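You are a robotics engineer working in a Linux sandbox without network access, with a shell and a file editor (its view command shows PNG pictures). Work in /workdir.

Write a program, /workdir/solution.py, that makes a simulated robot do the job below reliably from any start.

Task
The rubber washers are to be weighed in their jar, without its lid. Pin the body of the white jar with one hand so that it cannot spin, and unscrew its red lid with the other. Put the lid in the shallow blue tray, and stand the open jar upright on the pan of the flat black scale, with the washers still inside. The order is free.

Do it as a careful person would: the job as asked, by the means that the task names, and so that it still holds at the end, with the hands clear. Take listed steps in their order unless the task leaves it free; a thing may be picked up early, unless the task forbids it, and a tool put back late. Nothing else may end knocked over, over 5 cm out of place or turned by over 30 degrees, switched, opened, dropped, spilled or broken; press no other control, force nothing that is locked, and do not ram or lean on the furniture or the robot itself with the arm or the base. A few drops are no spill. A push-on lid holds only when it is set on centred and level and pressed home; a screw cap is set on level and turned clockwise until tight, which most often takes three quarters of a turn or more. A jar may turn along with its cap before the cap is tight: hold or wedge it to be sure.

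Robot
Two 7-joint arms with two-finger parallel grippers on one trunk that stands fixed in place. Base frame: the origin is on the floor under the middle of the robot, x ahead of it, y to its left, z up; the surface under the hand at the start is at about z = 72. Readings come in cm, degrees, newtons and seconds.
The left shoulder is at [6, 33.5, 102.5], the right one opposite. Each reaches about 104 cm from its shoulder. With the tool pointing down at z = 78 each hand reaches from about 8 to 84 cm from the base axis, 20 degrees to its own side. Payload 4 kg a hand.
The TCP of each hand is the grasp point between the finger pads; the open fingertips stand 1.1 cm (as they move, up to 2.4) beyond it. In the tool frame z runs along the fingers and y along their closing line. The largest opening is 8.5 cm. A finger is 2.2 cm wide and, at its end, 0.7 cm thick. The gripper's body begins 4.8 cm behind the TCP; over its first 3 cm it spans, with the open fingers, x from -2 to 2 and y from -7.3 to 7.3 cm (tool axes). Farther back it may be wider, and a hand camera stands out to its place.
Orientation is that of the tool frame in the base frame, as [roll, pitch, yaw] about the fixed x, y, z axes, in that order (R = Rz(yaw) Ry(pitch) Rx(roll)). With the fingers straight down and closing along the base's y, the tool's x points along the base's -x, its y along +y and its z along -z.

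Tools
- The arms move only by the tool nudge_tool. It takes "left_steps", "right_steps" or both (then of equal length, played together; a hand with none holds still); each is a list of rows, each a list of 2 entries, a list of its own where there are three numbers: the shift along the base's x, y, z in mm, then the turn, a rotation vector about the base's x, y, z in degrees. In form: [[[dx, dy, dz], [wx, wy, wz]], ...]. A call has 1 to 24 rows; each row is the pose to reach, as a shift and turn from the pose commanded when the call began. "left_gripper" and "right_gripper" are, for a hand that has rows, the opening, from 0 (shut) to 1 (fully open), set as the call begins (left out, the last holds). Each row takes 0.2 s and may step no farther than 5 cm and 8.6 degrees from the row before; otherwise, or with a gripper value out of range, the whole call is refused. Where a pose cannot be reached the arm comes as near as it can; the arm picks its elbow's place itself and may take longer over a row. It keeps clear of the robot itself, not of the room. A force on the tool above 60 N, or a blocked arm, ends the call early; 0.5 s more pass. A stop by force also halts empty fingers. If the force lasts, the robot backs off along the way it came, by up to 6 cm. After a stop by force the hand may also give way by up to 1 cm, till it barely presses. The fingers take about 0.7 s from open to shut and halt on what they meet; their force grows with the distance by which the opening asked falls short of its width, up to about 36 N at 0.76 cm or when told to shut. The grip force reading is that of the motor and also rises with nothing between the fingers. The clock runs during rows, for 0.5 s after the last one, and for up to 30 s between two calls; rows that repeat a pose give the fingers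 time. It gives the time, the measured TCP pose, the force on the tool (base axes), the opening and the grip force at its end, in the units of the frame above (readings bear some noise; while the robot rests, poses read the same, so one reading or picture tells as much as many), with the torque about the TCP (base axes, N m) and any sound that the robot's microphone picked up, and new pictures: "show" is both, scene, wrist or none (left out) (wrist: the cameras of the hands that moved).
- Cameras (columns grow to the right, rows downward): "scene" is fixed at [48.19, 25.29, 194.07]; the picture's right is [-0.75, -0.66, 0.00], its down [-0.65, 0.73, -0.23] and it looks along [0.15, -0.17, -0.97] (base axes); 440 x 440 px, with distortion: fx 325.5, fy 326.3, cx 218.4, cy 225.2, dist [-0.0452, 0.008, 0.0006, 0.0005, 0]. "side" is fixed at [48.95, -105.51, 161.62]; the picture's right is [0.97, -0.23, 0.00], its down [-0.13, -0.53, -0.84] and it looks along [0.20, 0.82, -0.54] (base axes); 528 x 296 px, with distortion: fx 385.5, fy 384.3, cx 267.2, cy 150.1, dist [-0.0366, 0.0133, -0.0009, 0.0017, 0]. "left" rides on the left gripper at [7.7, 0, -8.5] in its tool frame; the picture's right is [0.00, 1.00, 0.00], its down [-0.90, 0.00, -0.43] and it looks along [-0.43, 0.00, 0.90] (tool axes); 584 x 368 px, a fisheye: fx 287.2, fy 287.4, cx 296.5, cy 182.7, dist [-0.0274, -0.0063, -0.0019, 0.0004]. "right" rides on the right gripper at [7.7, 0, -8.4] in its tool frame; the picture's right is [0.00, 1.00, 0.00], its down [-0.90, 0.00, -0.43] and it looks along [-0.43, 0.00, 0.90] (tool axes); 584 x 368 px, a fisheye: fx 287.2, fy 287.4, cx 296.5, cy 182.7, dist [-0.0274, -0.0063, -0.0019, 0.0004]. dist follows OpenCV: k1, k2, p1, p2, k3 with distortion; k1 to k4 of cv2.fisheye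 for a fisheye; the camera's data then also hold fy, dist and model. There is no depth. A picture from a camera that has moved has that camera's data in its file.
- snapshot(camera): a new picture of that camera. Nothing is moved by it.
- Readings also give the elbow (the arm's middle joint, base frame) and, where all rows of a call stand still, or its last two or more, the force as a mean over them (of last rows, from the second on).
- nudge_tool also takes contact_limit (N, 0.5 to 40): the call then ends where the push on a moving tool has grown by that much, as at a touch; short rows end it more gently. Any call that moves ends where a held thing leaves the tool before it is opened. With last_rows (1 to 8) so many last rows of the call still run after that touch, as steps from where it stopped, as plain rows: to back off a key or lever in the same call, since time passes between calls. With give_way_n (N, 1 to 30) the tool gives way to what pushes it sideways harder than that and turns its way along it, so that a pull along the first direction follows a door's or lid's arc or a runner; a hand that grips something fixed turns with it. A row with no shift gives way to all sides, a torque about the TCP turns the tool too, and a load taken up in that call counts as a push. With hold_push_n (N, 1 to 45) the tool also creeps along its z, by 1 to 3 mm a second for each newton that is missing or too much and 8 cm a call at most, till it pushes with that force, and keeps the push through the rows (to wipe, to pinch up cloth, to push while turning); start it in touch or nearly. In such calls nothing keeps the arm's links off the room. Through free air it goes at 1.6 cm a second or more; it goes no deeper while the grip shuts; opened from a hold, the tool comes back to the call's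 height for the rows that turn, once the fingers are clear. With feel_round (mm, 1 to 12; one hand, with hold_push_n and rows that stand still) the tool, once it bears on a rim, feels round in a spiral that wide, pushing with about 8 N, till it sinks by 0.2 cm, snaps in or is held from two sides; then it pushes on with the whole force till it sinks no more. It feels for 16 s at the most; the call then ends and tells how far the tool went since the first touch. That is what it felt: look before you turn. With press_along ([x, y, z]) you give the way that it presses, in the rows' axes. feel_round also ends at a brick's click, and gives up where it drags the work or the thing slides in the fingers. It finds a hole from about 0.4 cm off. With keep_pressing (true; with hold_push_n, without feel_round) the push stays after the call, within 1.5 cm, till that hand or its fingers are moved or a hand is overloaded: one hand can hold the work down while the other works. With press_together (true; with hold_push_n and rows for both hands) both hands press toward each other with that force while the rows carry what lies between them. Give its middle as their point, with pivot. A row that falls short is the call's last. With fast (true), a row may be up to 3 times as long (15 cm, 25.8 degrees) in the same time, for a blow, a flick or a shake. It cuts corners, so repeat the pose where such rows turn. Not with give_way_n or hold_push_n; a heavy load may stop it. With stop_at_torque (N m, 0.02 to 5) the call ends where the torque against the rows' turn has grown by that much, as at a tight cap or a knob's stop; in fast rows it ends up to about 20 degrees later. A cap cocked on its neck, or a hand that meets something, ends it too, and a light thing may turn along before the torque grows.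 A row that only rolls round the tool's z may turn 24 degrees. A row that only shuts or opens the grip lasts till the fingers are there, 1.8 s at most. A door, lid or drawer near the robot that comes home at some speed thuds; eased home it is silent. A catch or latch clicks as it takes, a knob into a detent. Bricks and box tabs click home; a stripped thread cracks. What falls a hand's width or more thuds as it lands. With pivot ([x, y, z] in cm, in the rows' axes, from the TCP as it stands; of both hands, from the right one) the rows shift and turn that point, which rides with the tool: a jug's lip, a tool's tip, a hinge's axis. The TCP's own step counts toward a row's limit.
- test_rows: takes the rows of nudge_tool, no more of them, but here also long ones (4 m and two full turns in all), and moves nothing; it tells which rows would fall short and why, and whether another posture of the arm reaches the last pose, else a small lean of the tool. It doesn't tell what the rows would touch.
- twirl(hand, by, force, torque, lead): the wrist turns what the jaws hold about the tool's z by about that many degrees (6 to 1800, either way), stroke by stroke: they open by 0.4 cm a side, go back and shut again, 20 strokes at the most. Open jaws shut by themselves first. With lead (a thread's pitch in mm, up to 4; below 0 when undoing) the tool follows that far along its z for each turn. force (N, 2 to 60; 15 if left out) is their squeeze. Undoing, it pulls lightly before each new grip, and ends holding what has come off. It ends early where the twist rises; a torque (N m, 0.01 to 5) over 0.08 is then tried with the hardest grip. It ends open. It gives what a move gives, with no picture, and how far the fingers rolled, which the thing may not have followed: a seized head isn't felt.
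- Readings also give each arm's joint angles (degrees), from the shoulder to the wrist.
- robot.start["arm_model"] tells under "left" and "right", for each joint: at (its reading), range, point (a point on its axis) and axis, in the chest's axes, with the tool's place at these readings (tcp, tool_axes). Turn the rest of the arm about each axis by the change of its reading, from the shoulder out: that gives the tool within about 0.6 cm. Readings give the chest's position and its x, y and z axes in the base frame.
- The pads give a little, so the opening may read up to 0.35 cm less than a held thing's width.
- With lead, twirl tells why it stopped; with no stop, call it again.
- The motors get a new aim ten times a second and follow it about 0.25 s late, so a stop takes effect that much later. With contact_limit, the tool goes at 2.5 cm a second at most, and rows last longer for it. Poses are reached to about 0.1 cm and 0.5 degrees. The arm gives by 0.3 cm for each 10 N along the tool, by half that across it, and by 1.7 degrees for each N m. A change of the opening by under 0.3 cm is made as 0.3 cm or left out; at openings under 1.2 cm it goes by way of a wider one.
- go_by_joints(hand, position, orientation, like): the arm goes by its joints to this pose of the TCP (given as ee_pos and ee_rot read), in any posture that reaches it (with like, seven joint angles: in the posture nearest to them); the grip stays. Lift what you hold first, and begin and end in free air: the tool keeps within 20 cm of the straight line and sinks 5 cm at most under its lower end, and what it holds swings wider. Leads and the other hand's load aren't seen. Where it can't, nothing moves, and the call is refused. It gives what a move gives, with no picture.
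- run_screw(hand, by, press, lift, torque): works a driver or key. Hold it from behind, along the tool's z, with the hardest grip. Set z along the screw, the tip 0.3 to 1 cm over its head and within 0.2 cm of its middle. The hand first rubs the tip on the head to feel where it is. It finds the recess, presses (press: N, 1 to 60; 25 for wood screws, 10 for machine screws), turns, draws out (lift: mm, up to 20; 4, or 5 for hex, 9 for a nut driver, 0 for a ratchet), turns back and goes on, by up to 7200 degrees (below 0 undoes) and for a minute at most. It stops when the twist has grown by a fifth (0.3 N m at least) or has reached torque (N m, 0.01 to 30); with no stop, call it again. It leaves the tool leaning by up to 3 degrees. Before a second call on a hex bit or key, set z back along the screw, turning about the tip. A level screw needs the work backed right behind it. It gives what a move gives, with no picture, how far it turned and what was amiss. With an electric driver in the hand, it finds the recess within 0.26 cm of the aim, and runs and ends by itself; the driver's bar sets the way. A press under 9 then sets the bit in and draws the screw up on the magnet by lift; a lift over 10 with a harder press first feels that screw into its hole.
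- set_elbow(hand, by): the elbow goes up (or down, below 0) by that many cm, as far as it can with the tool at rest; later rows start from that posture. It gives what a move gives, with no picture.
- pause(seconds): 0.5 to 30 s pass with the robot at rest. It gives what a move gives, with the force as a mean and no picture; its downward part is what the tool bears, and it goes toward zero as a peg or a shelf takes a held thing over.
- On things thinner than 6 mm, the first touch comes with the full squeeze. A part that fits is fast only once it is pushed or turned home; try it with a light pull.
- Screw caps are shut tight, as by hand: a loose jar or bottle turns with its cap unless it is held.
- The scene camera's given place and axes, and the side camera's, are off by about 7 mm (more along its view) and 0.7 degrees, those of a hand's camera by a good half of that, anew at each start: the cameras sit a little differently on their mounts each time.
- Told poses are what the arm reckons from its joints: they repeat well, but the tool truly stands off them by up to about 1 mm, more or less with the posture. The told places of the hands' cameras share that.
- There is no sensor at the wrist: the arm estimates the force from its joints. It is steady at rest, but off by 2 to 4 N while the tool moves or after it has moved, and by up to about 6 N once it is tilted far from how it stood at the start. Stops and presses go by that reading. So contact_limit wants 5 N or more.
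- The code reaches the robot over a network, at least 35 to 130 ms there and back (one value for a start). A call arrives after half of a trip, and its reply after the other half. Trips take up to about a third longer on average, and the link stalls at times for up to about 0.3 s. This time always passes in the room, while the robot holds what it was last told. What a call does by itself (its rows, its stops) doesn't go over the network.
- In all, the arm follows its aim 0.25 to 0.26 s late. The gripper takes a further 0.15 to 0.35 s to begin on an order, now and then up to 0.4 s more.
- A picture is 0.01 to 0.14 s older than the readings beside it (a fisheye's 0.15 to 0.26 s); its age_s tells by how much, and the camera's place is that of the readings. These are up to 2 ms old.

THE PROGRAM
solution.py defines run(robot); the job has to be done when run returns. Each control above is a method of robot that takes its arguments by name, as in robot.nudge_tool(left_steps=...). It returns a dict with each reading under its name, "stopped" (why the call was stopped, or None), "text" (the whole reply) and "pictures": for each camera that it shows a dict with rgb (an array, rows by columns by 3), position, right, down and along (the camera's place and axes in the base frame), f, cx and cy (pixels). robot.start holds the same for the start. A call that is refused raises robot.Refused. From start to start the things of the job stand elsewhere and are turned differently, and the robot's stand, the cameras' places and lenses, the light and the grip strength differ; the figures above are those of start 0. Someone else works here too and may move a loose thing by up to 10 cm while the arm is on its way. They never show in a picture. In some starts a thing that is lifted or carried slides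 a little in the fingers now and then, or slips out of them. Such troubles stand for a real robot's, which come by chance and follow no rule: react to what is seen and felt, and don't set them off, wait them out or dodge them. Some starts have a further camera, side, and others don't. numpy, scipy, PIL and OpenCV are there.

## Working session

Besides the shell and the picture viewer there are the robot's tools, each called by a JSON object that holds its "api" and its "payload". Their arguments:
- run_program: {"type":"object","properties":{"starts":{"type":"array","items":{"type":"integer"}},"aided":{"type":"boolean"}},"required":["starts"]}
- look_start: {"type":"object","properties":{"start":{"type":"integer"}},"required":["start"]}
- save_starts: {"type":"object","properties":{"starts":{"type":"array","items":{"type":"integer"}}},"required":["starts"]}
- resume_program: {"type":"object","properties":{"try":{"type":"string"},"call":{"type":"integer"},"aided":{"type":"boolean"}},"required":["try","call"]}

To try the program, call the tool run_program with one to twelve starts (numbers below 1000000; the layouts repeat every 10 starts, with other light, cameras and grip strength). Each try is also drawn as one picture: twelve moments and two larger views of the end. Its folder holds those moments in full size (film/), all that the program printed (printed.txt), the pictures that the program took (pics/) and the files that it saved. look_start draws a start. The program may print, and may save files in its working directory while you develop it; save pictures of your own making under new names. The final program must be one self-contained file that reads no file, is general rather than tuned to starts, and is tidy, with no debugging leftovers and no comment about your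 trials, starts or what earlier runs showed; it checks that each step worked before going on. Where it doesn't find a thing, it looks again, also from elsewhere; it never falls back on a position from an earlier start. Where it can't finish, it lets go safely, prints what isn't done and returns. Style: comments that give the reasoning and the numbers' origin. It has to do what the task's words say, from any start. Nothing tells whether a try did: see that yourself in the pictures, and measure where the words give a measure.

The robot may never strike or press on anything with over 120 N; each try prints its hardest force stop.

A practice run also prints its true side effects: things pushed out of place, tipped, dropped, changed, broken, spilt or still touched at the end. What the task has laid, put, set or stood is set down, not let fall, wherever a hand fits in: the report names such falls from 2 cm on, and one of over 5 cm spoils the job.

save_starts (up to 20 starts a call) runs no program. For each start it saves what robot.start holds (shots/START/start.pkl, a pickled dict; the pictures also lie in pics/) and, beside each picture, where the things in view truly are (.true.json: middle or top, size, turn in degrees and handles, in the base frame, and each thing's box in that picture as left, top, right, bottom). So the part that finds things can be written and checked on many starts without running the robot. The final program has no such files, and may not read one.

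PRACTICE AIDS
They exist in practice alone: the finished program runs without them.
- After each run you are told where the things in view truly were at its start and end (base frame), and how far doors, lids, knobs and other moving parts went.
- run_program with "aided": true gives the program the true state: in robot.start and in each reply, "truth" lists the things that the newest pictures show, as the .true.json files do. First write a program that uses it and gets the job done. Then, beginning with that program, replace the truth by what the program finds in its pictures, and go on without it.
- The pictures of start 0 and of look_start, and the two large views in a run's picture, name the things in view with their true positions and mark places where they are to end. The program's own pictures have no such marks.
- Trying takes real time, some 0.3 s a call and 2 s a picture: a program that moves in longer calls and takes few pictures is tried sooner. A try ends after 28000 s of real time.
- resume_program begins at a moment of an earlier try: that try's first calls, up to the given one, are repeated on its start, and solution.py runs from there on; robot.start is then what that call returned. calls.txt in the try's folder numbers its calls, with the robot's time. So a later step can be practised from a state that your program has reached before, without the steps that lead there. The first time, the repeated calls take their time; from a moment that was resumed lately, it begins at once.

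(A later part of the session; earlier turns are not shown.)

```bash
cd /workdir/dev; wc -l p1_geom.py p2_find.py p3_arm.py p4_job.py p9_debug.py; cat p1_geom.py; cat p3_arm.py
```

```text
  163 p1_geom.py
  299 p2_find.py
  148 p3_arm.py
  319 p4_job.py
   41 p9_debug.py
  970 total
from itertools import chain

import numpy as np
import cv2
from scipy.ndimage import map_coordinates
from scipy.optimize import least_squares
from scipy.spatial.transform import Rotation

UP = np.array([0.0, 0.0, 1.0])

TABLE_Z = 72.0
RIM_R, JAR_H = 3.59, 8.0
LID_R, LID_H = 4.0, 1.6
LID_TOP = 8.3
TRAY_HALF, TRAY_RIM, TRAY_FLOOR = (18.0, 13.5), 3.5, 0.3
SCALE_HALF = (11.0, 8.5)
DISPLAY_AT, DISPLAY_HALF = 8.5, (1.35, 3.15)
SCALE_H, SCALE_TOP = 1.8, 11.8
LID_BEVEL = 0.05
BENCH = (20.0, -70.0), (110.0, 80.0)


def heading(deg):
    """The level unit vector at this angle from the base's x."""
    return np.array([np.cos(np.radians(deg)), np.sin(np.radians(deg)), 0.0])


def bearing(v):
    return float(np.degrees(np.arctan2(v[1], v[0])))


def wrap(deg):
    return (deg + 180.0) % 360.0 - 180.0


def spin(rotvec_deg):
    return Rotation.from_rotvec(rotvec_deg, degrees=True).as_matrix()


def unit(v):
    return v / np.linalg.norm(v, axis=-1, keepdims=True)


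def sample(image, uv):
    """The values of a one-channel image at pixel places (..., 2), interpolated."""
    return map_coordinates(image, [uv[..., 1], uv[..., 0]], order=1, mode='nearest')


class View:
    """A picture with its lens and its camera's place; axes holds right, down, along as columns."""

    def __init__(self, picture, position=None, axes=None):
        self.rgb = np.asarray(picture['rgb'], np.float32)
        self.focal = np.array([picture['f'], picture.get('fy', picture['f'])], float)
        self.centre = np.array([picture['cx'], picture['cy']], float)
        self.fisheye = picture.get('model') == 'fisheye'
        self.dist = np.asarray(picture.get('dist', np.zeros(5)), float)
        told = np.stack([picture[k] for k in ('right', 'down', 'along')], 1)
        self.axes = Rotation.from_matrix(told).as_matrix() if axes is None else axes
        self.position = np.asarray(picture['position'] if position is None else position, float)

    def pixels(self, local):
        """Pixel places of points in the camera's own axes; far outside if behind it."""
        x, y, z = np.moveaxis(local, -1, 0)
        k = self.dist
        if self.fisheye:
            r = np.maximum(np.hypot(x, y), 1e-9)
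            angle = np.arctan2(r, z)
            a2 = angle ** 2
            s = angle * (1 + a2 * (k[0] + a2 * (k[1] + a2 * (k[2] + a2 * k[3])))) / r
            u, v = x * s, y * s
        else:
            a, b = x / np.maximum(z, 1e-3), y / np.maximum(z, 1e-3)
            r2 = a * a + b * b
            s = 1 + r2 * (k[0] + r2 * (k[1] + r2 * k[4]))
            u = a * s + 2 * k[2] * a * b + k[3] * (r2 + 2 * a * a)
            v = b * s + k[2] * (r2 + 2 * b * b) + 2 * k[3] * a * b
        uv = np.stack([u, v], -1) * self.focal + self.centre
        return np.where((z > 0.2 * np.hypot(x, y))[..., None], uv, -1e3)

    def project(self, points):
        return self.pixels((np.asarray(points, float) - self.position) @ self.axes)

    def rays(self, uv):
        """Unit directions in the base frame through pixels (n, 2)."""
        matrix = np.array([[self.focal[0], 0, self.centre[0]], [0, self.focal[1], self.centre[1]], [0, 0, 1]])
        undistort = cv2.fisheye.undistortPoints if self.fisheye else cv2.undistortPoints
        flat = undistort(np.asarray(uv, float).reshape(-1, 1, 2), matrix, self.dist).reshape(-1, 2)
        return unit(np.c_[flat, np.ones(len(flat))]) @ self.axes.T

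    def on_level(self, uv, z):
        """Where the rays through pixels meet the level z."""
        rays = self.rays(uv)
        return self.position + rays * ((z - self.position[2]) / np.minimum(rays[:, 2], -1e-3))[:, None]

    def sees(self, uv, margin=2):
        height, width = self.rgb.shape[:2]
        return ((uv >= margin) & (uv <= [width - 1 - margin, height - 1 - margin])).all(-1)


def find_edges(signal, uv, normals, reach, line=False):
    """Along each normal, the steepest rise of signal within reach pixels: its offset and its slope."""
    steps = np.arange(-reach - 0.5, reach + 0.51, 0.25)
    profile = sample(signal, uv[:, None] + steps[None, :, None] * normals[:, None])
    slope, steps = profile[:, 2:-2] if line else profile[:, 4:] - profile[:, :-4], steps[2:-2]
    best = slope.argmax(1)
    peak = slope.max(1)
    weight = np.maximum(slope - 0.5 * peak[:, None], 0) * (np.abs(steps - steps[best][:, None]) <= 1.5)
    offset = (weight * steps).sum(1) / np.maximum(weight.sum(1), 1e-9)
    return offset, np.where((best > 0) & (best < len(steps) - 1), peak, 0.0)


def pad_outline():
    """Points on the open pads' outline in the tool frame, each with a step that points outward."""
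    edges = [((1.1, 4.365, 0.85), (1.1, 4.8, 0.88), (0, 0, 1), 8),
             ((1.1, 4.9, 0.7), (1.1, 4.945, 0.35), (0, 1, 0), 5),
             ((0.7, 4.275, 1.15), (-0.8, 4.275, 1.15), (0, -1, 0), 10),
             ((-1.1, 4.305, 0.6), (-1.1, 4.305, -2.05), (0, -1, 0), 14)]
    points = np.concatenate([np.linspace(a, b, n) for a, b, _, n in edges])
    along = np.concatenate([np.tile(unit(np.subtract(b, a)), (n, 1)) for a, b, _, n in edges])
    out = np.concatenate([np.tile(o, (n, 1)) for _, _, o, n in edges])
    return [np.concatenate([p, p * [1, -1, 1]]) for p in (points, along, out)]


def outline_normals(project, points, along, out):
    """Pixel places of outline points and the outline's outward normals in the picture."""
    uv = project(points)
    tangent = project(points + 0.01 * along) - uv + 1e-12
    normals = unit(np.stack([tangent[:, 1], -tangent[:, 0]], 1))
    return uv, normals * np.sign(((project(points + 0.01 * out) - uv) * normals).sum(1))[:, None]


def calibrate_mount(views, position, axes):
    """The hand camera's true place in the tool frame, from pictures of the open fingers."""
    lens = views[0]
    signals = [np.log(cv2.GaussianBlur(v.rgb.max(2), (0, 0), 0.6) + 25) for v in views]
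    points, along, out = pad_outline()

    def project(x, p):
        return lens.pixels((p - position - x[..., None, :3]) @ (axes @ spin(x[3:]) if x.ndim == 1 else axes))

    _, normals = outline_normals(lambda p: project(np.zeros(6), p), points, along, out)
    shift = np.zeros(3)
    for span, count, gap in ((1.3, 27, 2.0), (0.12, 9, 1.0)):
        steps = np.linspace(-span, span, count)
        shifts = shift + np.stack(np.meshgrid(steps, steps, steps), -1).reshape(-1, 3)
        uv = project(shifts, points)
        rise = sum(np.clip(sample(s, uv + gap * normals) - sample(s, uv - gap * normals), -0.1, 0.3) for s in signals)
        shift = shifts[rise.sum(1).argmax()]
    x = np.r_[shift, 0, 0, 0]
    for reach in (2.5, 2.0):
        uv, normals = outline_normals(lambda p: project(x, p), points, along, out)
        found = [find_edges(s, uv, normals, reach) for s in signals]
        offset, slope = (np.array([f[k] for f in found]) for k in (0, 1))
        weight = np.clip(slope / 0.15, 0, 1) / np.sqrt(len(views))

        def misfit(y):
            moved = ((project(y, points) - uv) * normals).sum(1)
            return np.r_[((moved - offset) * weight).ravel() / 1.0, y[:3] / 0.4, y[3:] / 0.3]
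        x = least_squares(misfit, x, loss='soft_l1', f_scale=0.5).x
    moved = ((project(x, points) - uv) * normals).sum(1)
    agree = ((np.abs(moved - offset) < 0.8) & (slope > 0.05)).any(0).mean()
    return position + x[:3], axes @ spin(x[3:]), agree


class Unfinished(Exception):
    """A step that could not be done."""


def stance(yaw, lean):
    """Tool axes with the camera's side toward yaw and the hand leaning that way from upright (below 0: away)."""
    c, s, _ = heading(lean)
    x, z = c * heading(yaw) - s * UP, -s * heading(yaw) - c * UP
    return np.stack([x, np.cross(z, x), z], 1)


def turn_between(before, after):
    return Rotation.from_matrix(after @ before.T).as_rotvec(degrees=True)


class Arm:
    """One arm, moved along straight lines between stances; it keeps book of the pose last commanded."""

    def __init__(self, robot, side, readings):
        self.robot, self.side, self.readings = robot, side, readings
        self.position, self.axes = self.pose()
        self.yaw, self.lean = bearing(self.axes[:, 0]), 0.0
        model = robot.start['arm_model'][side]
        self.shoulder = np.array(robot.start['chest position']) + model['point'][1]
        self.roll_sign = np.sign(model['axis'][6][2])
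        told = View(robot.start['pictures'][side])
        self.told_mount = (told.position - self.position) @ self.axes, self.axes.T @ told.axes
        self.finger_views = []
        self.calibrate(told)

    def read(self, name):
        return np.array(self.readings[self.side + '_' + name], float)

    def pose(self):
        return self.read('ee_pos'), Rotation.from_euler('xyz', self.read('ee_rot'), degrees=True).as_matrix()

    def holds(self):
        return 7.5 < self.read('grip_width') < 8.25 and self.read('grip_force') > 10

    def calibrate(self, view):
        self.finger_views = self.finger_views[-3:] + [view]
        self.mount = calibrate_mount(self.finger_views, *self.told_mount)

    def placed(self, picture):
        position, axes = self.pose()
        return View(picture, position + axes @ self.mount[0], axes @ self.mount[1])

    def rest(self):
        self.readings.update(self.robot.pause(seconds=0.5))

    def look(self):
        self.rest()
        picture = self.robot.snapshot(camera=self.side)['pictures'][self.side]
        if self.read('grip_width') > 8.4:
            self.calibrate(View(picture))
        return self.placed(picture)

    def aim(self, point, yaw, lean, distance):
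        """The TCP's place from which the camera has the point in the clear part of its picture, at that distance."""
        axes = stance(yaw, lean)
        return point - axes @ (self.mount[0] + distance * self.mount[1] @ [0, -np.sin(0.23), np.cos(0.23)])

    def way_round(self, yaw):
        """The yaw, give or take full turns, that leaves the last joint nearest its middle."""
        roll = self.read('joint angles')[6]
        return min((self.yaw + wrap(yaw - self.yaw) + k for k in (-360, 0, 360)),
                   key=lambda y: abs(roll + self.roll_sign * (y - self.yaw)))

    def strain(self, position, yaw, lean):
        """By how much the wrist would lie outside its comfortable range of distances from the shoulder."""
        stretch = np.linalg.norm(position - WRIST_BACK * stance(yaw, lean)[:, 2] - self.shoulder, axis=-1)
        return np.abs(stretch - np.clip(stretch, *WRIST_RANGE))

    def nudge(self, rows, **options):
        self.readings.update(self.robot.nudge_tool(**{self.side + '_steps': rows}, **options))
        return not self.readings['stopped']

    def grip(self, opening):
        self.nudge([[[0, 0, 0], [0, 0, 0]]], **{self.side + '_gripper': opening})

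    def raise_elbow(self):
        if self.read('elbow')[2] < self.shoulder[2] + 12:
            self.readings.update(self.robot.set_elbow(hand=self.side, by=30))

    def go(self, position=None, yaw=None, lean=None, step=3.0, **options):
        """Move straight to a stance, step cm a row. False if the call was stopped on the way."""
        begin = np.r_[self.position, self.yaw, self.lean, turn_between(stance(self.yaw, self.lean), self.axes)]
        end = np.r_[self.position if position is None else position,
                    self.yaw if yaw is None else yaw, self.lean if lean is None else lean, 0, 0, 0]

        def axes_at(p):
            return spin(p[5:]) @ stance(*p[3:5])
        turn = np.linalg.norm((end - begin)[3:5]) + np.linalg.norm(begin[5:])
        count = int(np.ceil(max(np.linalg.norm((end - begin)[:3]) / step, turn / 7.0, 1)))
        path = np.linspace(begin, end, count + 1)
        for first in range(0, count, 24):
            part = path[first:first + 25]
            rows = [[(10 * (p[:3] - self.position)).tolist(), turn_between(self.axes, axes_at(p)).tolist()] for p in part[1:]]
            arrived, reached = self.nudge(rows, **options), part[-1]
            if not arrived:
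                position, axes = self.pose()
                reached = min(np.linspace(part[0], part[-1], 200), key=lambda p: np.hypot(
                    np.linalg.norm(p[:3] - position), 0.1 * np.linalg.norm(turn_between(axes, axes_at(p)))))
            self.position, (self.yaw, self.lean), self.axes = reached[:3], reached[3:5], axes_at(reached)
            if not arrived:
                return False
        return True

    def fly(self, position=None, yaw=None, lean=None, **options):
        """Like go, in free air, where the measured pose must end on the commanded one; else the books are put right."""
        if not self.go(position, yaw, lean, **options):
            return False
        goal = self.position
        for attempt in range(3):
            position, axes = self.pose()
            shift, turn = np.linalg.norm(position - goal), np.linalg.norm(turn_between(axes, self.axes))
            if shift < 0.25 and turn < 1.2:
                return True
            note('resync', shift, turn)
            self.position, self.axes = position, axes
            if attempt == 2 or shift > 3 or turn > 7 or not self.go(goal, step=1.0):
                return False

    def travel(self, position, yaw, lean, over):
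        """Fly to a stance by way of the height over: up, round to the new yaw, and then there."""
        yaw = self.way_round(yaw)
        if self.position[2] < over:
            self.fly(np.r_[self.position[:2], over])
        if abs(yaw - self.yaw) > 90:
            self.fly(yaw=yaw, lean=0.0)
        if position[2] < over and np.linalg.norm((position - self.position)[:2]) > 12:
            self.fly(np.r_[position[:2], over], yaw, lean)
        return self.fly(position, yaw, lean)

    def lower(self, lowest):
        """Lower what is held till it bears on something; False if it meets nothing down to this height of the TCP."""
        stopped_at = np.inf
        for _ in range(6):
            if self.go(np.r_[self.position[:2], lowest], step=0.1, contact_limit=5) or not self.holds():
                return False
            height = self.pose()[0][2]
            if stopped_at - height < 0.05:
                self.go(np.r_[self.position[:2], height])
                return True
            stopped_at = height
        return False
```

```bash
cd /workdir/dev; cat p4_job.py
```

```text
WRIST_BACK, WRIST_RANGE = 31.0, (28.0, 68.0)
PIN_LEAN, PIN_HEIGHT, PIN_SHORT, PIN_YAW = -68.0, 4.3, 0.4, 60.0
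LID_LEAN, HALF_STROKE = 25.0, 35.0
PAN_AT, STOOL_R = -1.8, 19.0
THING_H = 4.5
LOOKOUTS = {'left': ((48, 28, 20), (52, 36, 50), (50, 14, -40)), 'right': ((48, -22, 25), (52, -30, -15), (45, -25, 55))}
HAND = np.array([[x, side * y, z] for side in (-1, 0, 1) for x, y, z in (
    (-1.1, 5, 1.2), (1.1, 5, 1.2), (-1.1, 6, -2), (-2, 7.3, -5), (-2, 7.3, -8), (2, 7.3, -5), (-6.2, 3, -8), (-6.2, 3, -12),
    (10.4, 4, -8), (10.4, 4, -12), (-5, 5, -17), (-5, 5, -24), (-5, 5, -31))])


def flat(v):
    return np.linalg.norm(np.asarray(v)[..., :2], axis=-1)


def pan_of(scale):
    return scale[:3] + PAN_AT * heading(scale[3])


def grip_place(top, height, yaw):
    """The TCP's place for the side grip on a jar of this height, with its top there."""
    return top + (PIN_HEIGHT - height) * UP - PIN_SHORT * heading(yaw)


class Job:
    def __init__(self, robot):
        self.robot, self.table = robot, TABLE_Z
        readings = dict(robot.start)
        self.left, self.right = Arm(robot, 'left', readings), Arm(robot, 'right', readings)
        self.fixed = [name for name in ('scene', 'side') if name in robot.start['pictures']]
        self.lid_laid = self.jar_stood = False

    def fixed_views(self):
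        for name in self.fixed:
            yield View(self.robot.snapshot(camera=name)['pictures'][name])

    def new_views(self, arm, fixed):
        yield arm.look()
        for x, y, yaw in LOOKOUTS[arm.side]:
            yield from self.fixed_views() if fixed else ()
            arm.travel(np.array([x, y, self.table + 36]), yaw, -35, self.table + 28)
            yield arm.look()

    def search(self, name, find, arm, views=(), fixed=True):
        for view in chain(views, self.new_views(arm, fixed)):
            found = find(view)
            if found is not None:
                return found
        raise Unfinished(name + ' is not to be seen')

    def survey(self):
        pictures = self.robot.start['pictures']
        views = [arm.placed(pictures[arm.side]) for arm in (self.right, self.left)] + [View(pictures[n]) for n in self.fixed]
        self.jar = self.search('the jar', lambda v: find_lid(v, [self.table + LID_TOP]), self.right, views)
        self.scale = self.search('the scale', lambda v: find_scale(v, self.table), self.right, views[::-1])
        self.survey_tray(views[::-1])
        self.plan = Plan(*BENCH, self.table + 0.5, 0.4)
        self.rough = clutter(views[:2] + self.tray_views, self.plan) * (flat(self.plan.points - self.jar) > 8.5)

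    def survey_tray(self, views=()):
        left = self.left
        tray, self.tray_views = self.search('the tray', lambda v: find_tray(v, self.table), left, views), []
        for turn in (0, 45, -35, 0):
            yaw = bearing(tray[:3] - left.shoulder) + turn
            left.travel(left.aim(tray[:3], yaw, -25, 45), yaw, -25, self.table + 28)
            view = left.look()
            seen = find_tray(view, self.table)
            if seen is None:
                tray = self.search('the tray', lambda v: find_tray(v, self.table), left)
                continue
            self.tray_views = [view] + (self.tray_views if flat(seen - tray) < 1.5 else [])
            self.tray = tray = seen
            self.floor, self.room = tray_room(self.tray_views, tray)
            note('room', self.room.max())
            if self.room.max() > LID_R + 2.5:
                return
        if not self.tray_views or self.room.max() < LID_R + 0.5:
            raise Unfinished('no room for the lid is seen in the tray')

    def heights(self, points):
        """How high things may stand above the table at these places."""
        height = np.where(in_tray(self.tray, points) > -1, self.room[self.floor.cells(points)] < 1, self.rough[self.plan.cells(points)] > 0.11)
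        return np.where(flat(points - pan_of(self.scale)) < STOOL_R, SCALE_TOP, THING_H * height)

    def cramped(self, points):
        """By how much points (..., n, 3) come closer than 1 cm to what stands on the table, summed over the n."""
        height = self.heights(points)
        return (np.clip(self.table + height + 1 - points[..., 2], 0, 3) * (height > 0)).sum(-1)

    def awkward(self, arm, position, yaw, lean):
        return self.cramped(position[..., None, :] + HAND @ stance(yaw, lean).T) + 5 * arm.strain(position, yaw, lean)

    def find_jar(self, view, opened, height_spread=0.01):
        if opened:
            return find_rim(view, [self.table + JAR_H + z for z in (0, SCALE_TOP, SCALE_TOP - SCALE_H)], height_spread)
        return find_lid(view, [self.table + LID_TOP], height_spread)

    def close_in(self, opened, yaw):
        right, height = self.right, JAR_H if opened else LID_TOP
        for back, up, leeway in ((9, 12, 3), (5.5, 4, 1), (0, 0, 0.5)):
            position = grip_place(self.jar, height, yaw) - back * heading(yaw) + up * UP
            if back == 9:
                arrived = right.travel(position, yaw, PIN_LEAN, position[2] + 6 * (flat(position - right.position) > 12))
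                right.raise_elbow()
            else:
                arrived = right.fly(position, step=2 if back else 0.5, **({} if back else {'contact_limit': 8}))
            seen = self.find_jar(right.look(), opened, 1.0)
            if not arrived or seen is None or np.linalg.norm(seen - self.jar) > leeway:
                return False
            self.jar = seen if back else self.jar
        return True

    def leave_jar(self):
        right = self.right
        right.grip(1)
        right.go(right.position - 5.5 * heading(right.yaw) + 4 * UP, step=0.7)
        right.fly(right.position - 3.5 * heading(right.yaw) + 8 * UP)

    def seek_jar(self, opened):
        self.jar = self.search('the jar', lambda v: self.find_jar(v, opened, 1.0 if v.fisheye else 0.01), self.right, fixed=not opened)

    def grip_jar(self, opened):
        right, height = self.right, JAR_H if opened else LID_TOP
        for _ in range(6):
            best = bearing(self.jar - right.shoulder) if opened else PIN_YAW
            yaw = min(np.arange(-40.0, 91, 5), key=lambda y: 0.2 * abs(y - best) + sum(
                self.awkward(right, grip_place(self.jar, height, y) + back * (0.73 * UP - heading(y)), y, PIN_LEAN) for back in (0, 3)))
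            note('grip yaw', yaw)
            if self.close_in(opened, yaw):
                right.grip(0)
                if right.holds():
                    return
            self.leave_jar()
            self.seek_jar(opened)
        raise Unfinished('the jar could not be gripped')

    def work_place(self):
        tops = Plan(self.jar[:2] - 30, self.jar[:2] + 30, self.jar[2], 1.0).points
        foot = np.concatenate([rim_points(0, UP, r, n)[0] for r, n in ((1.5, 6), (3, 12), (4.5, 18))])
        rough = self.rough[self.plan.cells(tops[..., None, :] + foot)].max(-1)
        cost = (flat(tops - self.jar) + 300 * np.maximum(rough - 0.025, 0)
                + self.awkward(self.right, grip_place(tops, LID_TOP, PIN_YAW), PIN_YAW, PIN_LEAN)
                + sum(self.awkward(self.left, tops, PIN_YAW + turn, LID_LEAN) for turn in (-HALF_STROKE, HALF_STROKE))
                + sum(5 * np.maximum(in_tray(self.tray, self.jar + share * (tops - self.jar)) + 7, 0) for share in (0.33, 0.67, 1)))
        return tops[peak(-cost)]

    def pin_jar(self):
        right = self.right
        self.grip_jar(False)
        self.table = self.jar[2] - LID_TOP
        for _ in range(8):
            place = self.work_place()
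            note('work place', place)
            if flat(place - self.jar) > 2.5 or abs(wrap(right.yaw - PIN_YAW)) > 1:
                goal = np.r_[grip_place(place, LID_TOP, PIN_YAW)[:2], right.position[2]]
                if right.go(right.position + 1.2 * UP, step=0.5) and right.go(goal + 1.2 * UP, right.way_round(PIN_YAW), step=1.5):
                    right.lower(goal[2] - 1.2)
            top, axis, agree = fit_lid(right.look(), right.pose()[0] - grip_place(0, LID_TOP, right.yaw), 1.0, 0.05)
            note('pinned', top, axis, agree)
            if right.holds() and agree > 0.55:
                self.jar = top
                if top[2] > self.table + LID_TOP + 0.25 + LID_R * flat(axis):
                    self.rough[flat(self.plan.points - top) < LID_R] += 0.05
                    continue
                if np.linalg.norm(grip_place(top, LID_TOP, PIN_YAW) - right.pose()[0]) < 0.4 and flat(axis) < 0.05:
                    return
            note('regrip')
            self.leave_jar()
            self.seek_jar(False)
            self.grip_jar(False)
        raise Unfinished('the jar could not be pinned')

    def grip_lid(self, top, yaw, aside):
        """Grip the lid from above; the hand ends 2.2 cm over it, open, if that fails."""
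        left = self.left
        left.fly(top + 2.2 * UP, yaw, LID_LEAN)
        seen, _, agree = fit_lid(left.look(), top, 1.0)
        note('grip lid', seen, agree)
        if agree < 0.55 or flat(seen - top) > 1.5:
            return False
        if left.go(seen + aside * heading(yaw + 90), step=0.4, contact_limit=8) and left.pose()[0][2] < seen[2] + 0.25:
            left.grip(0)
            if left.holds():
                return True
            left.grip(1)
        left.go(top + 2.2 * UP, step=1)
        return False

    def lid_comes_off(self):
        left, right = self.left, self.right
        start, level = left.position, right.pose()[0][2]
        for lift in (0.6, 2.2):
            arrived = left.go(start + lift * UP, step=0.3, **({'contact_limit': 8} if lift > 1 else {}))
            left.rest()
            note('pull', right.pose()[0][2] - level)
            if not arrived or not left.holds() or right.pose()[0][2] > level + 0.08:
                if left.holds():
                    left.go(start, step=0.5)
                return False
        return True

    def unscrew(self):
        left, misses = self.left, 0
        left.travel(self.jar + 6 * heading(PIN_YAW) + 12 * UP, PIN_YAW, LID_LEAN, self.table + 22)
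        middle = left.yaw
        for _ in range(16):
            top = find_lid(left.look(), [self.jar[2]], 1.0) if misses or _ == 0 else top
            if top is None or flat(top - self.jar) > 3:
                return
            if not self.grip_lid(top, middle - HALF_STROKE, (0, 0.25, -0.25)[misses % 3]):
                misses += 1
                continue
            top = left.position
            left.go(left.position + 0.07 * UP, middle + HALF_STROKE)
            if self.lid_comes_off():
                left.go(left.position + 11 * heading(PIN_YAW), step=1.5)
                return
            left.grip(1)
            left.go(top + 2.3 * UP, step=1)
        raise Unfinished('the lid does not come off')

    def lid_yaw(self, top):
        left = self.left
        return left.way_round(min(np.arange(-90.0, 131, 10), key=lambda y: self.awkward(left, top, y, LID_LEAN) + 0.02 * abs(y - PIN_YAW)
                                  + 3 * max(22 - flat(top + 15 * heading(y) - self.right.position), 0)))

    def lay_lid(self):
        left = self.left
        for attempt in range(4):
            spot = self.floor.points[peak(cv2.GaussianBlur(self.room, (0, 0), 3))]
            spot[2] = self.table + TRAY_FLOOR
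            yaw, carry = self.lid_yaw(spot + LID_H * UP), self.table + THING_H + 1.5 + LID_H
            note('lid place', spot, wrap(yaw))
            for position in (np.r_[left.position[:2], max(carry, left.position[2])], np.r_[spot[:2], max(carry, left.position[2])], np.r_[spot[:2], carry]):
                if left.holds():
                    left.fly(position, yaw, LID_LEAN, step=2)
            view = left.look()
            if not left.holds():
                return
            landing = Plan(spot[:2] - 5, spot[:2] + 5, spot[2], 0.25)
            rgb, seen = landing.lay(view)
            rgb = rgb[seen & (flat(landing.points - spot) < LID_R + 0.5)]
            note('landing', is_blue(rgb).mean(), is_red(rgb).mean())
            list(self.fixed_views())
            if (is_blue(rgb) | is_red(rgb)).mean() > 0.9 or attempt > 1:
                left.go(spot + (LID_H + 0.8) * UP, step=0.5, contact_limit=6)
                if left.lower(spot[2] + LID_H - 0.8) and left.position[2] < spot[2] + LID_H + 1.5:
                    left.grip(1)
                    left.go(left.position + 7 * UP, step=1)
                    top = find_lid(left.look(), [spot[2] + LID_H], 1.0)
                    self.lid_laid = top is not None and in_tray(self.tray, top) > LID_R - 0.5 and top[2] < spot[2] + LID_H + 0.8
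                    return
            if not left.holds():
                return
            self.survey_tray()

    def view_scale(self):
        right = self.right
        for aside in (38, 55, 22):
            pan = pan_of(self.scale)
            yaw = bearing(pan - right.shoulder)
            position = pan + (PIN_HEIGHT + 2) * UP - 27 * heading(yaw - aside)
            clear = position[2] if flat(pan - right.position) < STOOL_R + 9 else self.table + PIN_HEIGHT + THING_H
            if right.position[2] < clear - 0.2:
                right.fly(np.r_[right.position[:2], clear], step=1)
            if right.holds():
                right.fly(position, right.way_round(yaw), step=1.5)
            view = right.look()
            if not right.holds():
                return
            seen = find_scale(view, self.table)
            if seen is not None:
                self.scale = seen
                return
        self.scale = self.search('the scale', lambda v: find_scale(v, self.table), self.left)

    def stand_jar(self):
        right = self.right
        for _ in range(6):
            if not right.holds():
                self.leave_jar()
                self.seek_jar(True)
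                self.grip_jar(True)
            self.view_scale()
            pan = pan_of(self.scale)
            yaw = right.way_round(bearing(pan - right.shoulder))
            goal = grip_place(pan + JAR_H * UP, JAR_H, yaw)
            if not (right.holds() and right.fly(goal + 2 * UP, yaw, step=1.5)):
                continue
            note('in hand', *fit_rim(right.look(), pan + (JAR_H + 2) * UP, 1.0, 0.1), pan)
            seen = [find_scale(view, self.table) for view in self.fixed_views()]
            right.go(goal + 0.8 * UP, step=0.5, contact_limit=6)
            if not right.lower(goal[2] - 1.0):
                continue
            self.leave_jar()
            top = find_rim(right.look(), [pan[2] + JAR_H], 1.0)
            if top is not None and flat(top - pan) < 2.5:
                self.jar_stood = True
                return
        raise Unfinished('the jar does not stand on the scale')

    def do(self):
        self.survey()
        self.pin_jar()
        self.unscrew()
        self.lay_lid()
        if not self.lid_laid:
            self.left.grip(1)
        self.left.travel(np.array([50, 42, self.table + 32]), self.left.yaw, 0, self.table + 24)
        self.left.look()
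        list(self.fixed_views())
        self.stand_jar()
        print('laid', self.lid_laid, 'stood', self.jar_stood)


def run(robot):
    Job(robot).do()
```

```bash
cd /workdir/dev; cat p2_find.py; cat p9_debug.py
```

```text
class Plan:
    """A level grid of the base frame, onto which pictures are laid as seen from straight above."""

    def __init__(self, low, high, z, cell):
        self.cell, self.z = cell, z
        self.low = np.asarray(low, float)[:2]
        x, y = (np.arange(a, b + cell / 2, cell) for a, b in zip(self.low, high))
        self.points = np.stack(np.meshgrid(x, y, [z], indexing='ij'), -1)[:, :, 0]

    def lay(self, view):
        """The picture's colours on the grid, and which cells the camera sees."""
        uv = view.project(self.points).astype(np.float32)
        return cv2.remap(view.rgb, uv[..., 0], uv[..., 1], cv2.INTER_LINEAR), view.sees(uv)

    def cells(self, points):
        """The indices of the cells nearest to points."""
        index = np.rint((points[..., :2] - self.low) / self.cell).astype(int)
        return tuple(np.moveaxis(np.clip(index, 0, np.array(self.points.shape[:2]) - 1), -1, 0))

    def offsets(self, radius, yaw=0.0):
        """The cells round a template's middle, in axes turned by yaw."""
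        steps = np.arange(-int(radius / self.cell), int(radius / self.cell) + 1) * self.cell
        x, y = np.meshgrid(steps, steps, indexing='ij')
        c, s, _ = heading(yaw)
        return c * x + s * y, c * y - s * x


def mean_under(image, template):
    """At each cell, the image's mean under a template (a mask) centred there."""
    kernel = template.astype(np.float32)
    return cv2.filter2D(image.astype(np.float32), -1, kernel / kernel.sum(), borderType=cv2.BORDER_CONSTANT)


def peak(score):
    return np.unravel_index(score.argmax(), score.shape)


def is_red(rgb):
    r, g, b = np.moveaxis(rgb, -1, 0)
    return (r - g > 0.2 * r + 8) & (g - b < 0.25 * (r - g))


def is_blue(rgb):
    r, g, b = np.moveaxis(rgb, -1, 0)
    return b - r > 0.24 * b + 5


def spot_lid(view, z):
    """Where on the level z the picture best shows a lone red disc of the lid's size, and how well (0 to 1)."""
    plan = Plan(*BENCH, z, 0.4)
    rgb, seen = plan.lay(view)
    red = is_red(rgb) & seen
    radius = np.hypot(*plan.offsets(7))
    score = mean_under(red, radius < LID_R - 0.5) - 1.5 * mean_under(red, (radius > LID_R + 1.5) & (radius < 7))
    score = cv2.GaussianBlur(score, (0, 0), 1.5)
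    return plan.points[peak(score)], float(score.max())


def rim_points(centre, axis, radius, count=72):
    """Points round a circle, with the directions along it and outward."""
    first = unit(np.cross([0.0, 1.0, 0.0], axis))
    angles = np.linspace(0, 2 * np.pi, count, endpoint=False)[:, None]
    out = np.cos(angles) * first + np.sin(angles) * np.cross(axis, first)
    return centre + radius * out, np.cross(axis, out), out


def fit_outline(view, passes, outline, x, spread, line=False):
    """Adjust the numbers x till outline(x) lies on edges where the signal rises outward."""
    guess = x = np.asarray(x, float)
    for signal, reach in passes:
        uv, normals = outline_normals(view.project, *outline(x, x))
        offset, slope = find_edges(signal, uv, normals, reach, line)
        seen = view.sees(uv) & view.sees(uv + offset[:, None] * normals)
        weight = seen * np.clip(slope, 0, 1)
        scale, base = max(0.5, reach / 6), x

        def misses(y):
            return ((view.project(outline(y, base)[0]) - uv) * normals).sum(1) - offset

        def misfit(y):
            miss = misses(y) / scale
            return np.r_[weight * scale * np.sign(miss) * np.sqrt(np.log1p(miss ** 2)), 0.5 * (y - guess) / spread]
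        x = least_squares(misfit, x, max_nfev=15).x
    agree = seen & (np.abs(misses(x)) < 1.2) & (slope > 0.4)
    return x, float(agree.mean())


def axis_of(x):
    return unit(np.array([x[3], x[4], 1.0]))


def fit_lid(view, top, height_spread=1.0, tilt_spread=1e-3):
    """The middle of the lid's top and its axis, from its red outline; with the share of the outline that fits."""
    def outline(x, base):
        axis = axis_of(x)
        points, along, out = rim_points(x[:3], axis, LID_R)
        wall = ((view.position - rim_points(base[:3], axis_of(base), LID_R)[0]) * out).sum(1) > 0
        return points - np.where(wall[:, None], LID_H * axis, LID_BEVEL * (out + axis)), along, out

    radius_px = view.focal[0] * LID_R / np.linalg.norm(view.position - top)
    red, green, _ = np.moveaxis(cv2.GaussianBlur(view.rgb, (0, 0), 0.7), -1, 0)
    hue, plain = (green - red) / (red + 30) / 0.05, (green - red) / 6.0
    passes = [(signal, max(2.5, share * radius_px)) for signal, share in ((hue, 0.3), (hue, 0.15), (plain, 0.05), (plain, 0.03))]
    x, agree = fit_outline(view, passes, outline, np.r_[top, 0, 0], [3, 3, height_spread, tilt_spread, tilt_spread])
    return x[:3], axis_of(x), agree


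def thin_lines(light, width):
    """How far each pixel stands out as part of a bright line that is about width pixels wide."""
    light = cv2.GaussianBlur(light, (0, 0), max(0.5, 0.3 * width))
    return cv2.GaussianBlur(light, (0, 0), 0.5) - cv2.GaussianBlur(light, (0, 0), max(1.5, width))


def spot_rim(view, z):
    """Where on the level z the picture best shows a bright ring of the open jar's size: the best few places."""
    plan = Plan(*BENCH, z, 0.25)
    rgb, seen = plan.lay(view)
    light = np.log(rgb.min(2) + 15) * seen
    a, b = plan.offsets(5)
    off_rim, sector = np.hypot(a, b) - RIM_R, np.degrees(np.arctan2(b, a)) % 360 // 30
    score = 0
    for k in range(12):
        inside, rim, outside = (mean_under(light, (sector == k) & (np.abs(off_rim - r) < 0.2)) for r in (-0.7, 0, 0.7))
        score = score + np.clip(rim - inside, -0.15, 0.15) + np.clip(rim - outside, -0.15, 0.15)
    guesses = []
    for _ in range(3):
        i, j = peak(score)
        guesses.append((plan.points[i, j], score[i, j] / 3.6))
        score[max(i - 8, 0):i + 9, max(j - 8, 0):j + 9] = -9
    return guesses


def fit_rim(view, top, height_spread=1.0, tilt_spread=1e-3):
    """The middle of the open jar's rim and its axis; with the share of the rim that fits."""
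    cm = view.focal[0] / np.linalg.norm(view.position - top)
    signal = thin_lines(np.log(view.rgb.min(2) + 15), 0.2 * cm) / 0.03
    passes = [(signal, max(2.0, r * cm)) for r in (1.0, 0.5, 0.2, 0.1)]
    x, agree = fit_outline(view, passes, lambda x, _: rim_points(x[:3], axis_of(x), RIM_R), np.r_[top, 0, 0],
                              [3, 3, height_spread, tilt_spread, tilt_spread], line=True)
    return x[:3], axis_of(x), agree


def box_outline(x, half, corner):
    """Points along the straight sides of a level rectangle x = (middle, yaw), with directions along and outward."""
    points, along, out = [], [], []
    for side in range(4):
        normal, tangent = heading(x[3] + 90 * side), heading(x[3] + 90 * side + 90)
        length = half[(side + 1) % 2] - corner
        steps = np.linspace(-length, length, 24)[:, None]
        points.append(x[:3] + half[side % 2] * normal + steps * tangent)
        along.append(np.tile(tangent, (24, 1)))
        out.append(np.tile(normal, (24, 1)))
    return [np.concatenate(p) for p in (points, along, out)]


def spot_tray(view, table):
    """The middle and yaw of the tray-sized rectangle that best holds the picture's blue, and how well (0 to 1)."""
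    plan = Plan(*BENCH, table + TRAY_RIM, 0.7)
    rgb, seen = plan.lay(view)
    blue = is_blue(rgb) & seen
    best = (-1.0, None)
    for yaw in range(0, 180, 4):
        a, b = plan.offsets(26, yaw)
        outside = np.maximum(np.abs(a) - TRAY_HALF[0], np.abs(b) - TRAY_HALF[1])
        band = (outside < 0) & (outside > -3)
        score = (0.4 * mean_under(blue, outside < 0) + 0.6 * mean_under(blue, band)
                 - mean_under(blue, (outside > 0) & (outside < 3)))
        best = max(best, (float(score.max()), np.r_[plan.points[peak(score)], yaw]), key=lambda p: p[0])
    return best[1], best[0]


def fit_tray(view, tray):
    """The tray's rim (middle, yaw) from its blue outline; with the share of the outline that fits."""
    def outline(x, base):
        points, along, out = box_outline(x, TRAY_HALF, 1.0)
        wall = ((view.position - box_outline(base, TRAY_HALF, 1.0)[0]) * out).sum(1) > 0
        return points + x[4] * out - wall[:, None] * TRAY_RIM * UP, along, out

    cm = view.focal[0] / np.linalg.norm(view.position - tray[:3])
    smooth = cv2.GaussianBlur(view.rgb, (0, 0), 0.8)
    signal = (smooth[..., 0] - smooth[..., 2]) / (smooth[..., 2] + 30) / 0.04
    x, agree = fit_outline(view, [(signal, max(2.5, r * cm)) for r in (2, 1, 0.4)], outline, np.r_[tray, 0], [2, 2, 0.01, 5, 0.1])
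    return x[:4], agree


def log_brightness(rgb):
    return np.log(rgb.mean(-1) + 15)


def spot_scale(view, z):
    """The middle and yaw (toward the display) of the dark slab with a lit display on the level z, and how well it shows."""
    plan = Plan(*BENCH, z, 0.5)
    rgb, seen = plan.lay(view)
    light = log_brightness(rgb)
    usual = np.median(light[seen])
    dark = np.clip((usual - light) / 0.7, 0, 1) * seen
    lit = np.clip((light - cv2.erode(light, np.ones((9, 9)))) / 0.9, 0, 1) * (rgb[..., 1] >= rgb[..., 0] - 4) * seen
    scores = []
    for yaw in range(0, 360, 6):
        a, b = plan.offsets(16, yaw)
        outside = np.maximum(np.abs(a) - SCALE_HALF[0], np.abs(b) - SCALE_HALF[1])
        off_display = np.maximum(np.abs(a - DISPLAY_AT) - DISPLAY_HALF[0], np.abs(b) - DISPLAY_HALF[1])
        slab = mean_under(dark, (outside < -0.5) & (off_display > 0.5)) - 0.7 * mean_under(dark, (outside > 0) & (outside < 2))
        display = mean_under(lit, off_display < 0) - mean_under(lit, (off_display > 0.7) & (off_display < 2) & (outside < -0.5))
        scores.append(np.maximum(slab, 0) * np.maximum(display, 0))
    scores, guesses = np.array(scores), []
    for _ in range(6):
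        k, i, j = peak(scores)
        guesses.append(np.r_[plan.points[i, j], 6 * k])
        scores[np.arange(k - 4, k + 5) % len(scores), max(i - 8, 0):i + 9, max(j - 8, 0):j + 9] = 0
    return guesses


def fit_scale(view, scale):
    """The scale's top (middle, yaw) from its dark outline and its display; with the share of them that fits."""
    def outline(x, base):
        points, along, out = box_outline(x, SCALE_HALF, 2.5)
        wall = ((view.position - box_outline(base, SCALE_HALF, 2.5)[0]) * out).sum(1) > 0
        lit, lit_along, lit_out = (p[::2] for p in box_outline(x[:4] + np.r_[DISPLAY_AT * heading(x[3]), 0], DISPLAY_HALF, 0.3))
        out = np.r_[out, -lit_out]
        return np.r_[points - wall[:, None] * 0.3 * UP, lit] + x[4] * out, np.r_[along, lit_along], out

    cm = view.focal[0] / np.linalg.norm(view.position - scale[:3])
    signal = log_brightness(cv2.GaussianBlur(view.rgb, (0, 0), 0.7)) / 0.1
    x, agree = fit_outline(view, [(signal, max(2.0, r * cm)) for r in (1.2, 0.8, 0.4)], outline, np.r_[scale, 0], [2, 2, 0.01, 5, 0.03])
    return x[:4], agree


def in_tray(tray, points):
    """How far points lie inside the tray's rim (below 0: outside)."""
    offset = np.asarray(points)[..., :3] - tray[:3]
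    return np.minimum(TRAY_HALF[0] - np.abs(offset @ heading(tray[3])), TRAY_HALF[1] - np.abs(offset @ heading(tray[3] + 90)))


def tray_room(views, tray):
    """A plan of the tray's floor, and at each cell the distance to the nearest wall or thing in the tray."""
    plan = Plan(tray[:2] - 24, tray[:2] + 24, tray[2] - TRAY_RIM + TRAY_FLOOR, 0.25)
    bare = np.zeros(plan.points.shape[:2], bool)
    for view in views:
        rgb, seen = plan.lay(view)
        bare |= is_blue(cv2.GaussianBlur(rgb, (0, 0), 1.0)) & seen
    bare = cv2.medianBlur(bare.astype(np.uint8), 3) & (in_tray(tray, plan.points) > 0.3)
    return plan, cv2.distanceTransform(bare.astype(np.uint8), cv2.DIST_L2, 5) * plan.cell


def clutter(views, plan):
    """How strongly each cell of the plan shows sharp edges, which things have and bare table and soft shadows lack."""
    maps = []
    for view in views:
        rgb, seen = plan.lay(view)
        light = np.log(rgb + 15)
        detail = np.abs(cv2.GaussianBlur(light, (0, 0), 0.7) - cv2.GaussianBlur(light, (0, 0), 1.6)).max(2)
        maps.append(np.where(seen, cv2.dilate(detail, np.ones((5, 5))), np.nan))
    return np.nan_to_num(np.ma.median(np.ma.masked_invalid(maps), 0).filled(1.0))


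def find_lid(view, levels, height_spread=0.01):
    """The middle of the lid's top, if the picture shows it at about one of these heights."""
    for z in levels:
        guess, score = spot_lid(view, z - 0.5)
        if score > 0.6:
            top, _, agree = fit_lid(view, np.r_[guess[:2], z], height_spread, 0.05 * height_spread)
            note('lid', top, score, agree)
            if agree > 0.55:
                return top
    return None


def find_rim(view, levels, height_spread=0.01):
    """The middle of the open jar's rim, if the picture shows it upright at about one of these heights."""
    for z in levels:
        guess, score = spot_rim(view, z)[0]
        if score > 0.62:
            top, axis, agree = fit_rim(view, guess, height_spread, 0.05)
            note('rim', top, axis, score, agree)
            if agree > 0.85:
                return top
    return None


def find_tray(view, table):
    guess, score = spot_tray(view, table)
    if score > 0.5:
        tray, agree = fit_tray(view, guess)
        note('tray', tray, score, agree)
        if agree > 0.55:
            return tray
    return None


def find_scale(view, table):
    for guess in spot_scale(view, table + SCALE_TOP):
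        scale, agree = fit_scale(view, guess)
        if agree > 0.58:
            note('scale', scale, agree)
            return scale
    return None


import pickle, sys, traceback
_run = run
LOG = []
TRACE = open('trace.txt', 'w')
def say(*a): print(*a, file=TRACE, flush=True)
def fmt(x):
    if isinstance(x, (np.ndarray, list, tuple)): return str(np.round(np.array(x, float), 2).tolist())
    if isinstance(x, (float, np.floating)): return f'{x:.2f}'
    return str(x)
def note(*a):
    say('  #', *map(fmt, a)); LOG.append(('note', a, None))
class Spy:
    def __init__(s, r): s._r = r; s.start = r.start; s.Refused = r.Refused; s.seen = {}; s.n = 0; LOG.append(('start', {}, r.start)); s.tr(r.start)
    def tr(s, r):
        for t in r.get('truth') or []:
            if t['name'] in ('washer jar', 'washer jar lid', 'stock tray', 'kitchen scale pan', 'brass tap', 'wooden footstool', 'white cement pack'):
                v = (t.get('centre', t.get('top')), t.get('yaw'), t.get('tilt'))
                o = s.seen.get(t['name'])
                if o is None or np.abs(np.subtract(o[0], v[0])).max() > 0.15 or abs(o[1] or 0) - abs(v[1] or 0) > 1.5 or abs((o[1] or 0) - (v[1] or 0)) > 1.5 or o[2] != v[2]:
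                    say('      TRUE', t['name'], *v); s.seen[t['name']] = v
    def __getattr__(s, name):
        def call(**kw):
            if s.n > 900: raise SystemError('too many calls')
            r = getattr(s._r, name)(**kw); s.n += 1; LOG.append((name, kw, r))
            if name in ('nudge_tool', 'go_by_joints', 'set_elbow'):
                for h in ('left', 'right'):
                    if h + '_steps' in kw or kw.get('hand') == h:
                        say(s.n, r['time_s'], h[0], len(kw.get(h + '_steps', [])), r[h + '_ee_pos'], r[h + '_ee_rot'], 'F', r[h + '_wrist_force'], 'w', r[h + '_grip_width'], round(r[h + '_grip_force']), 'q', [round(q) for q in r[h + '_joint angles']], ('STOP ' + ('touch' if 'as much as was asked;' in r['stopped'] else r['stopped'][:250])) if r['stopped'] else '')
            if name != 'snapshot':
                extra = [k + ': ' + str(r[k])[:250] for k in r if not k.startswith(('left_', 'right_', 'chest', 'stopped', 'text', 'time_s', 'truth', 'pictures')) and 'joints allow' not in k]
                if extra: say('    EXTRA', extra)
            s.tr(r); return r
        return call
def run(robot):
    try: _run(Spy(robot))
    except Exception:
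        say('CRASH', traceback.format_exc()); print('CRASH', traceback.format_exc()[-300:])
    finally:
        pickle.dump(LOG, open('log.pkl', 'wb'))
```

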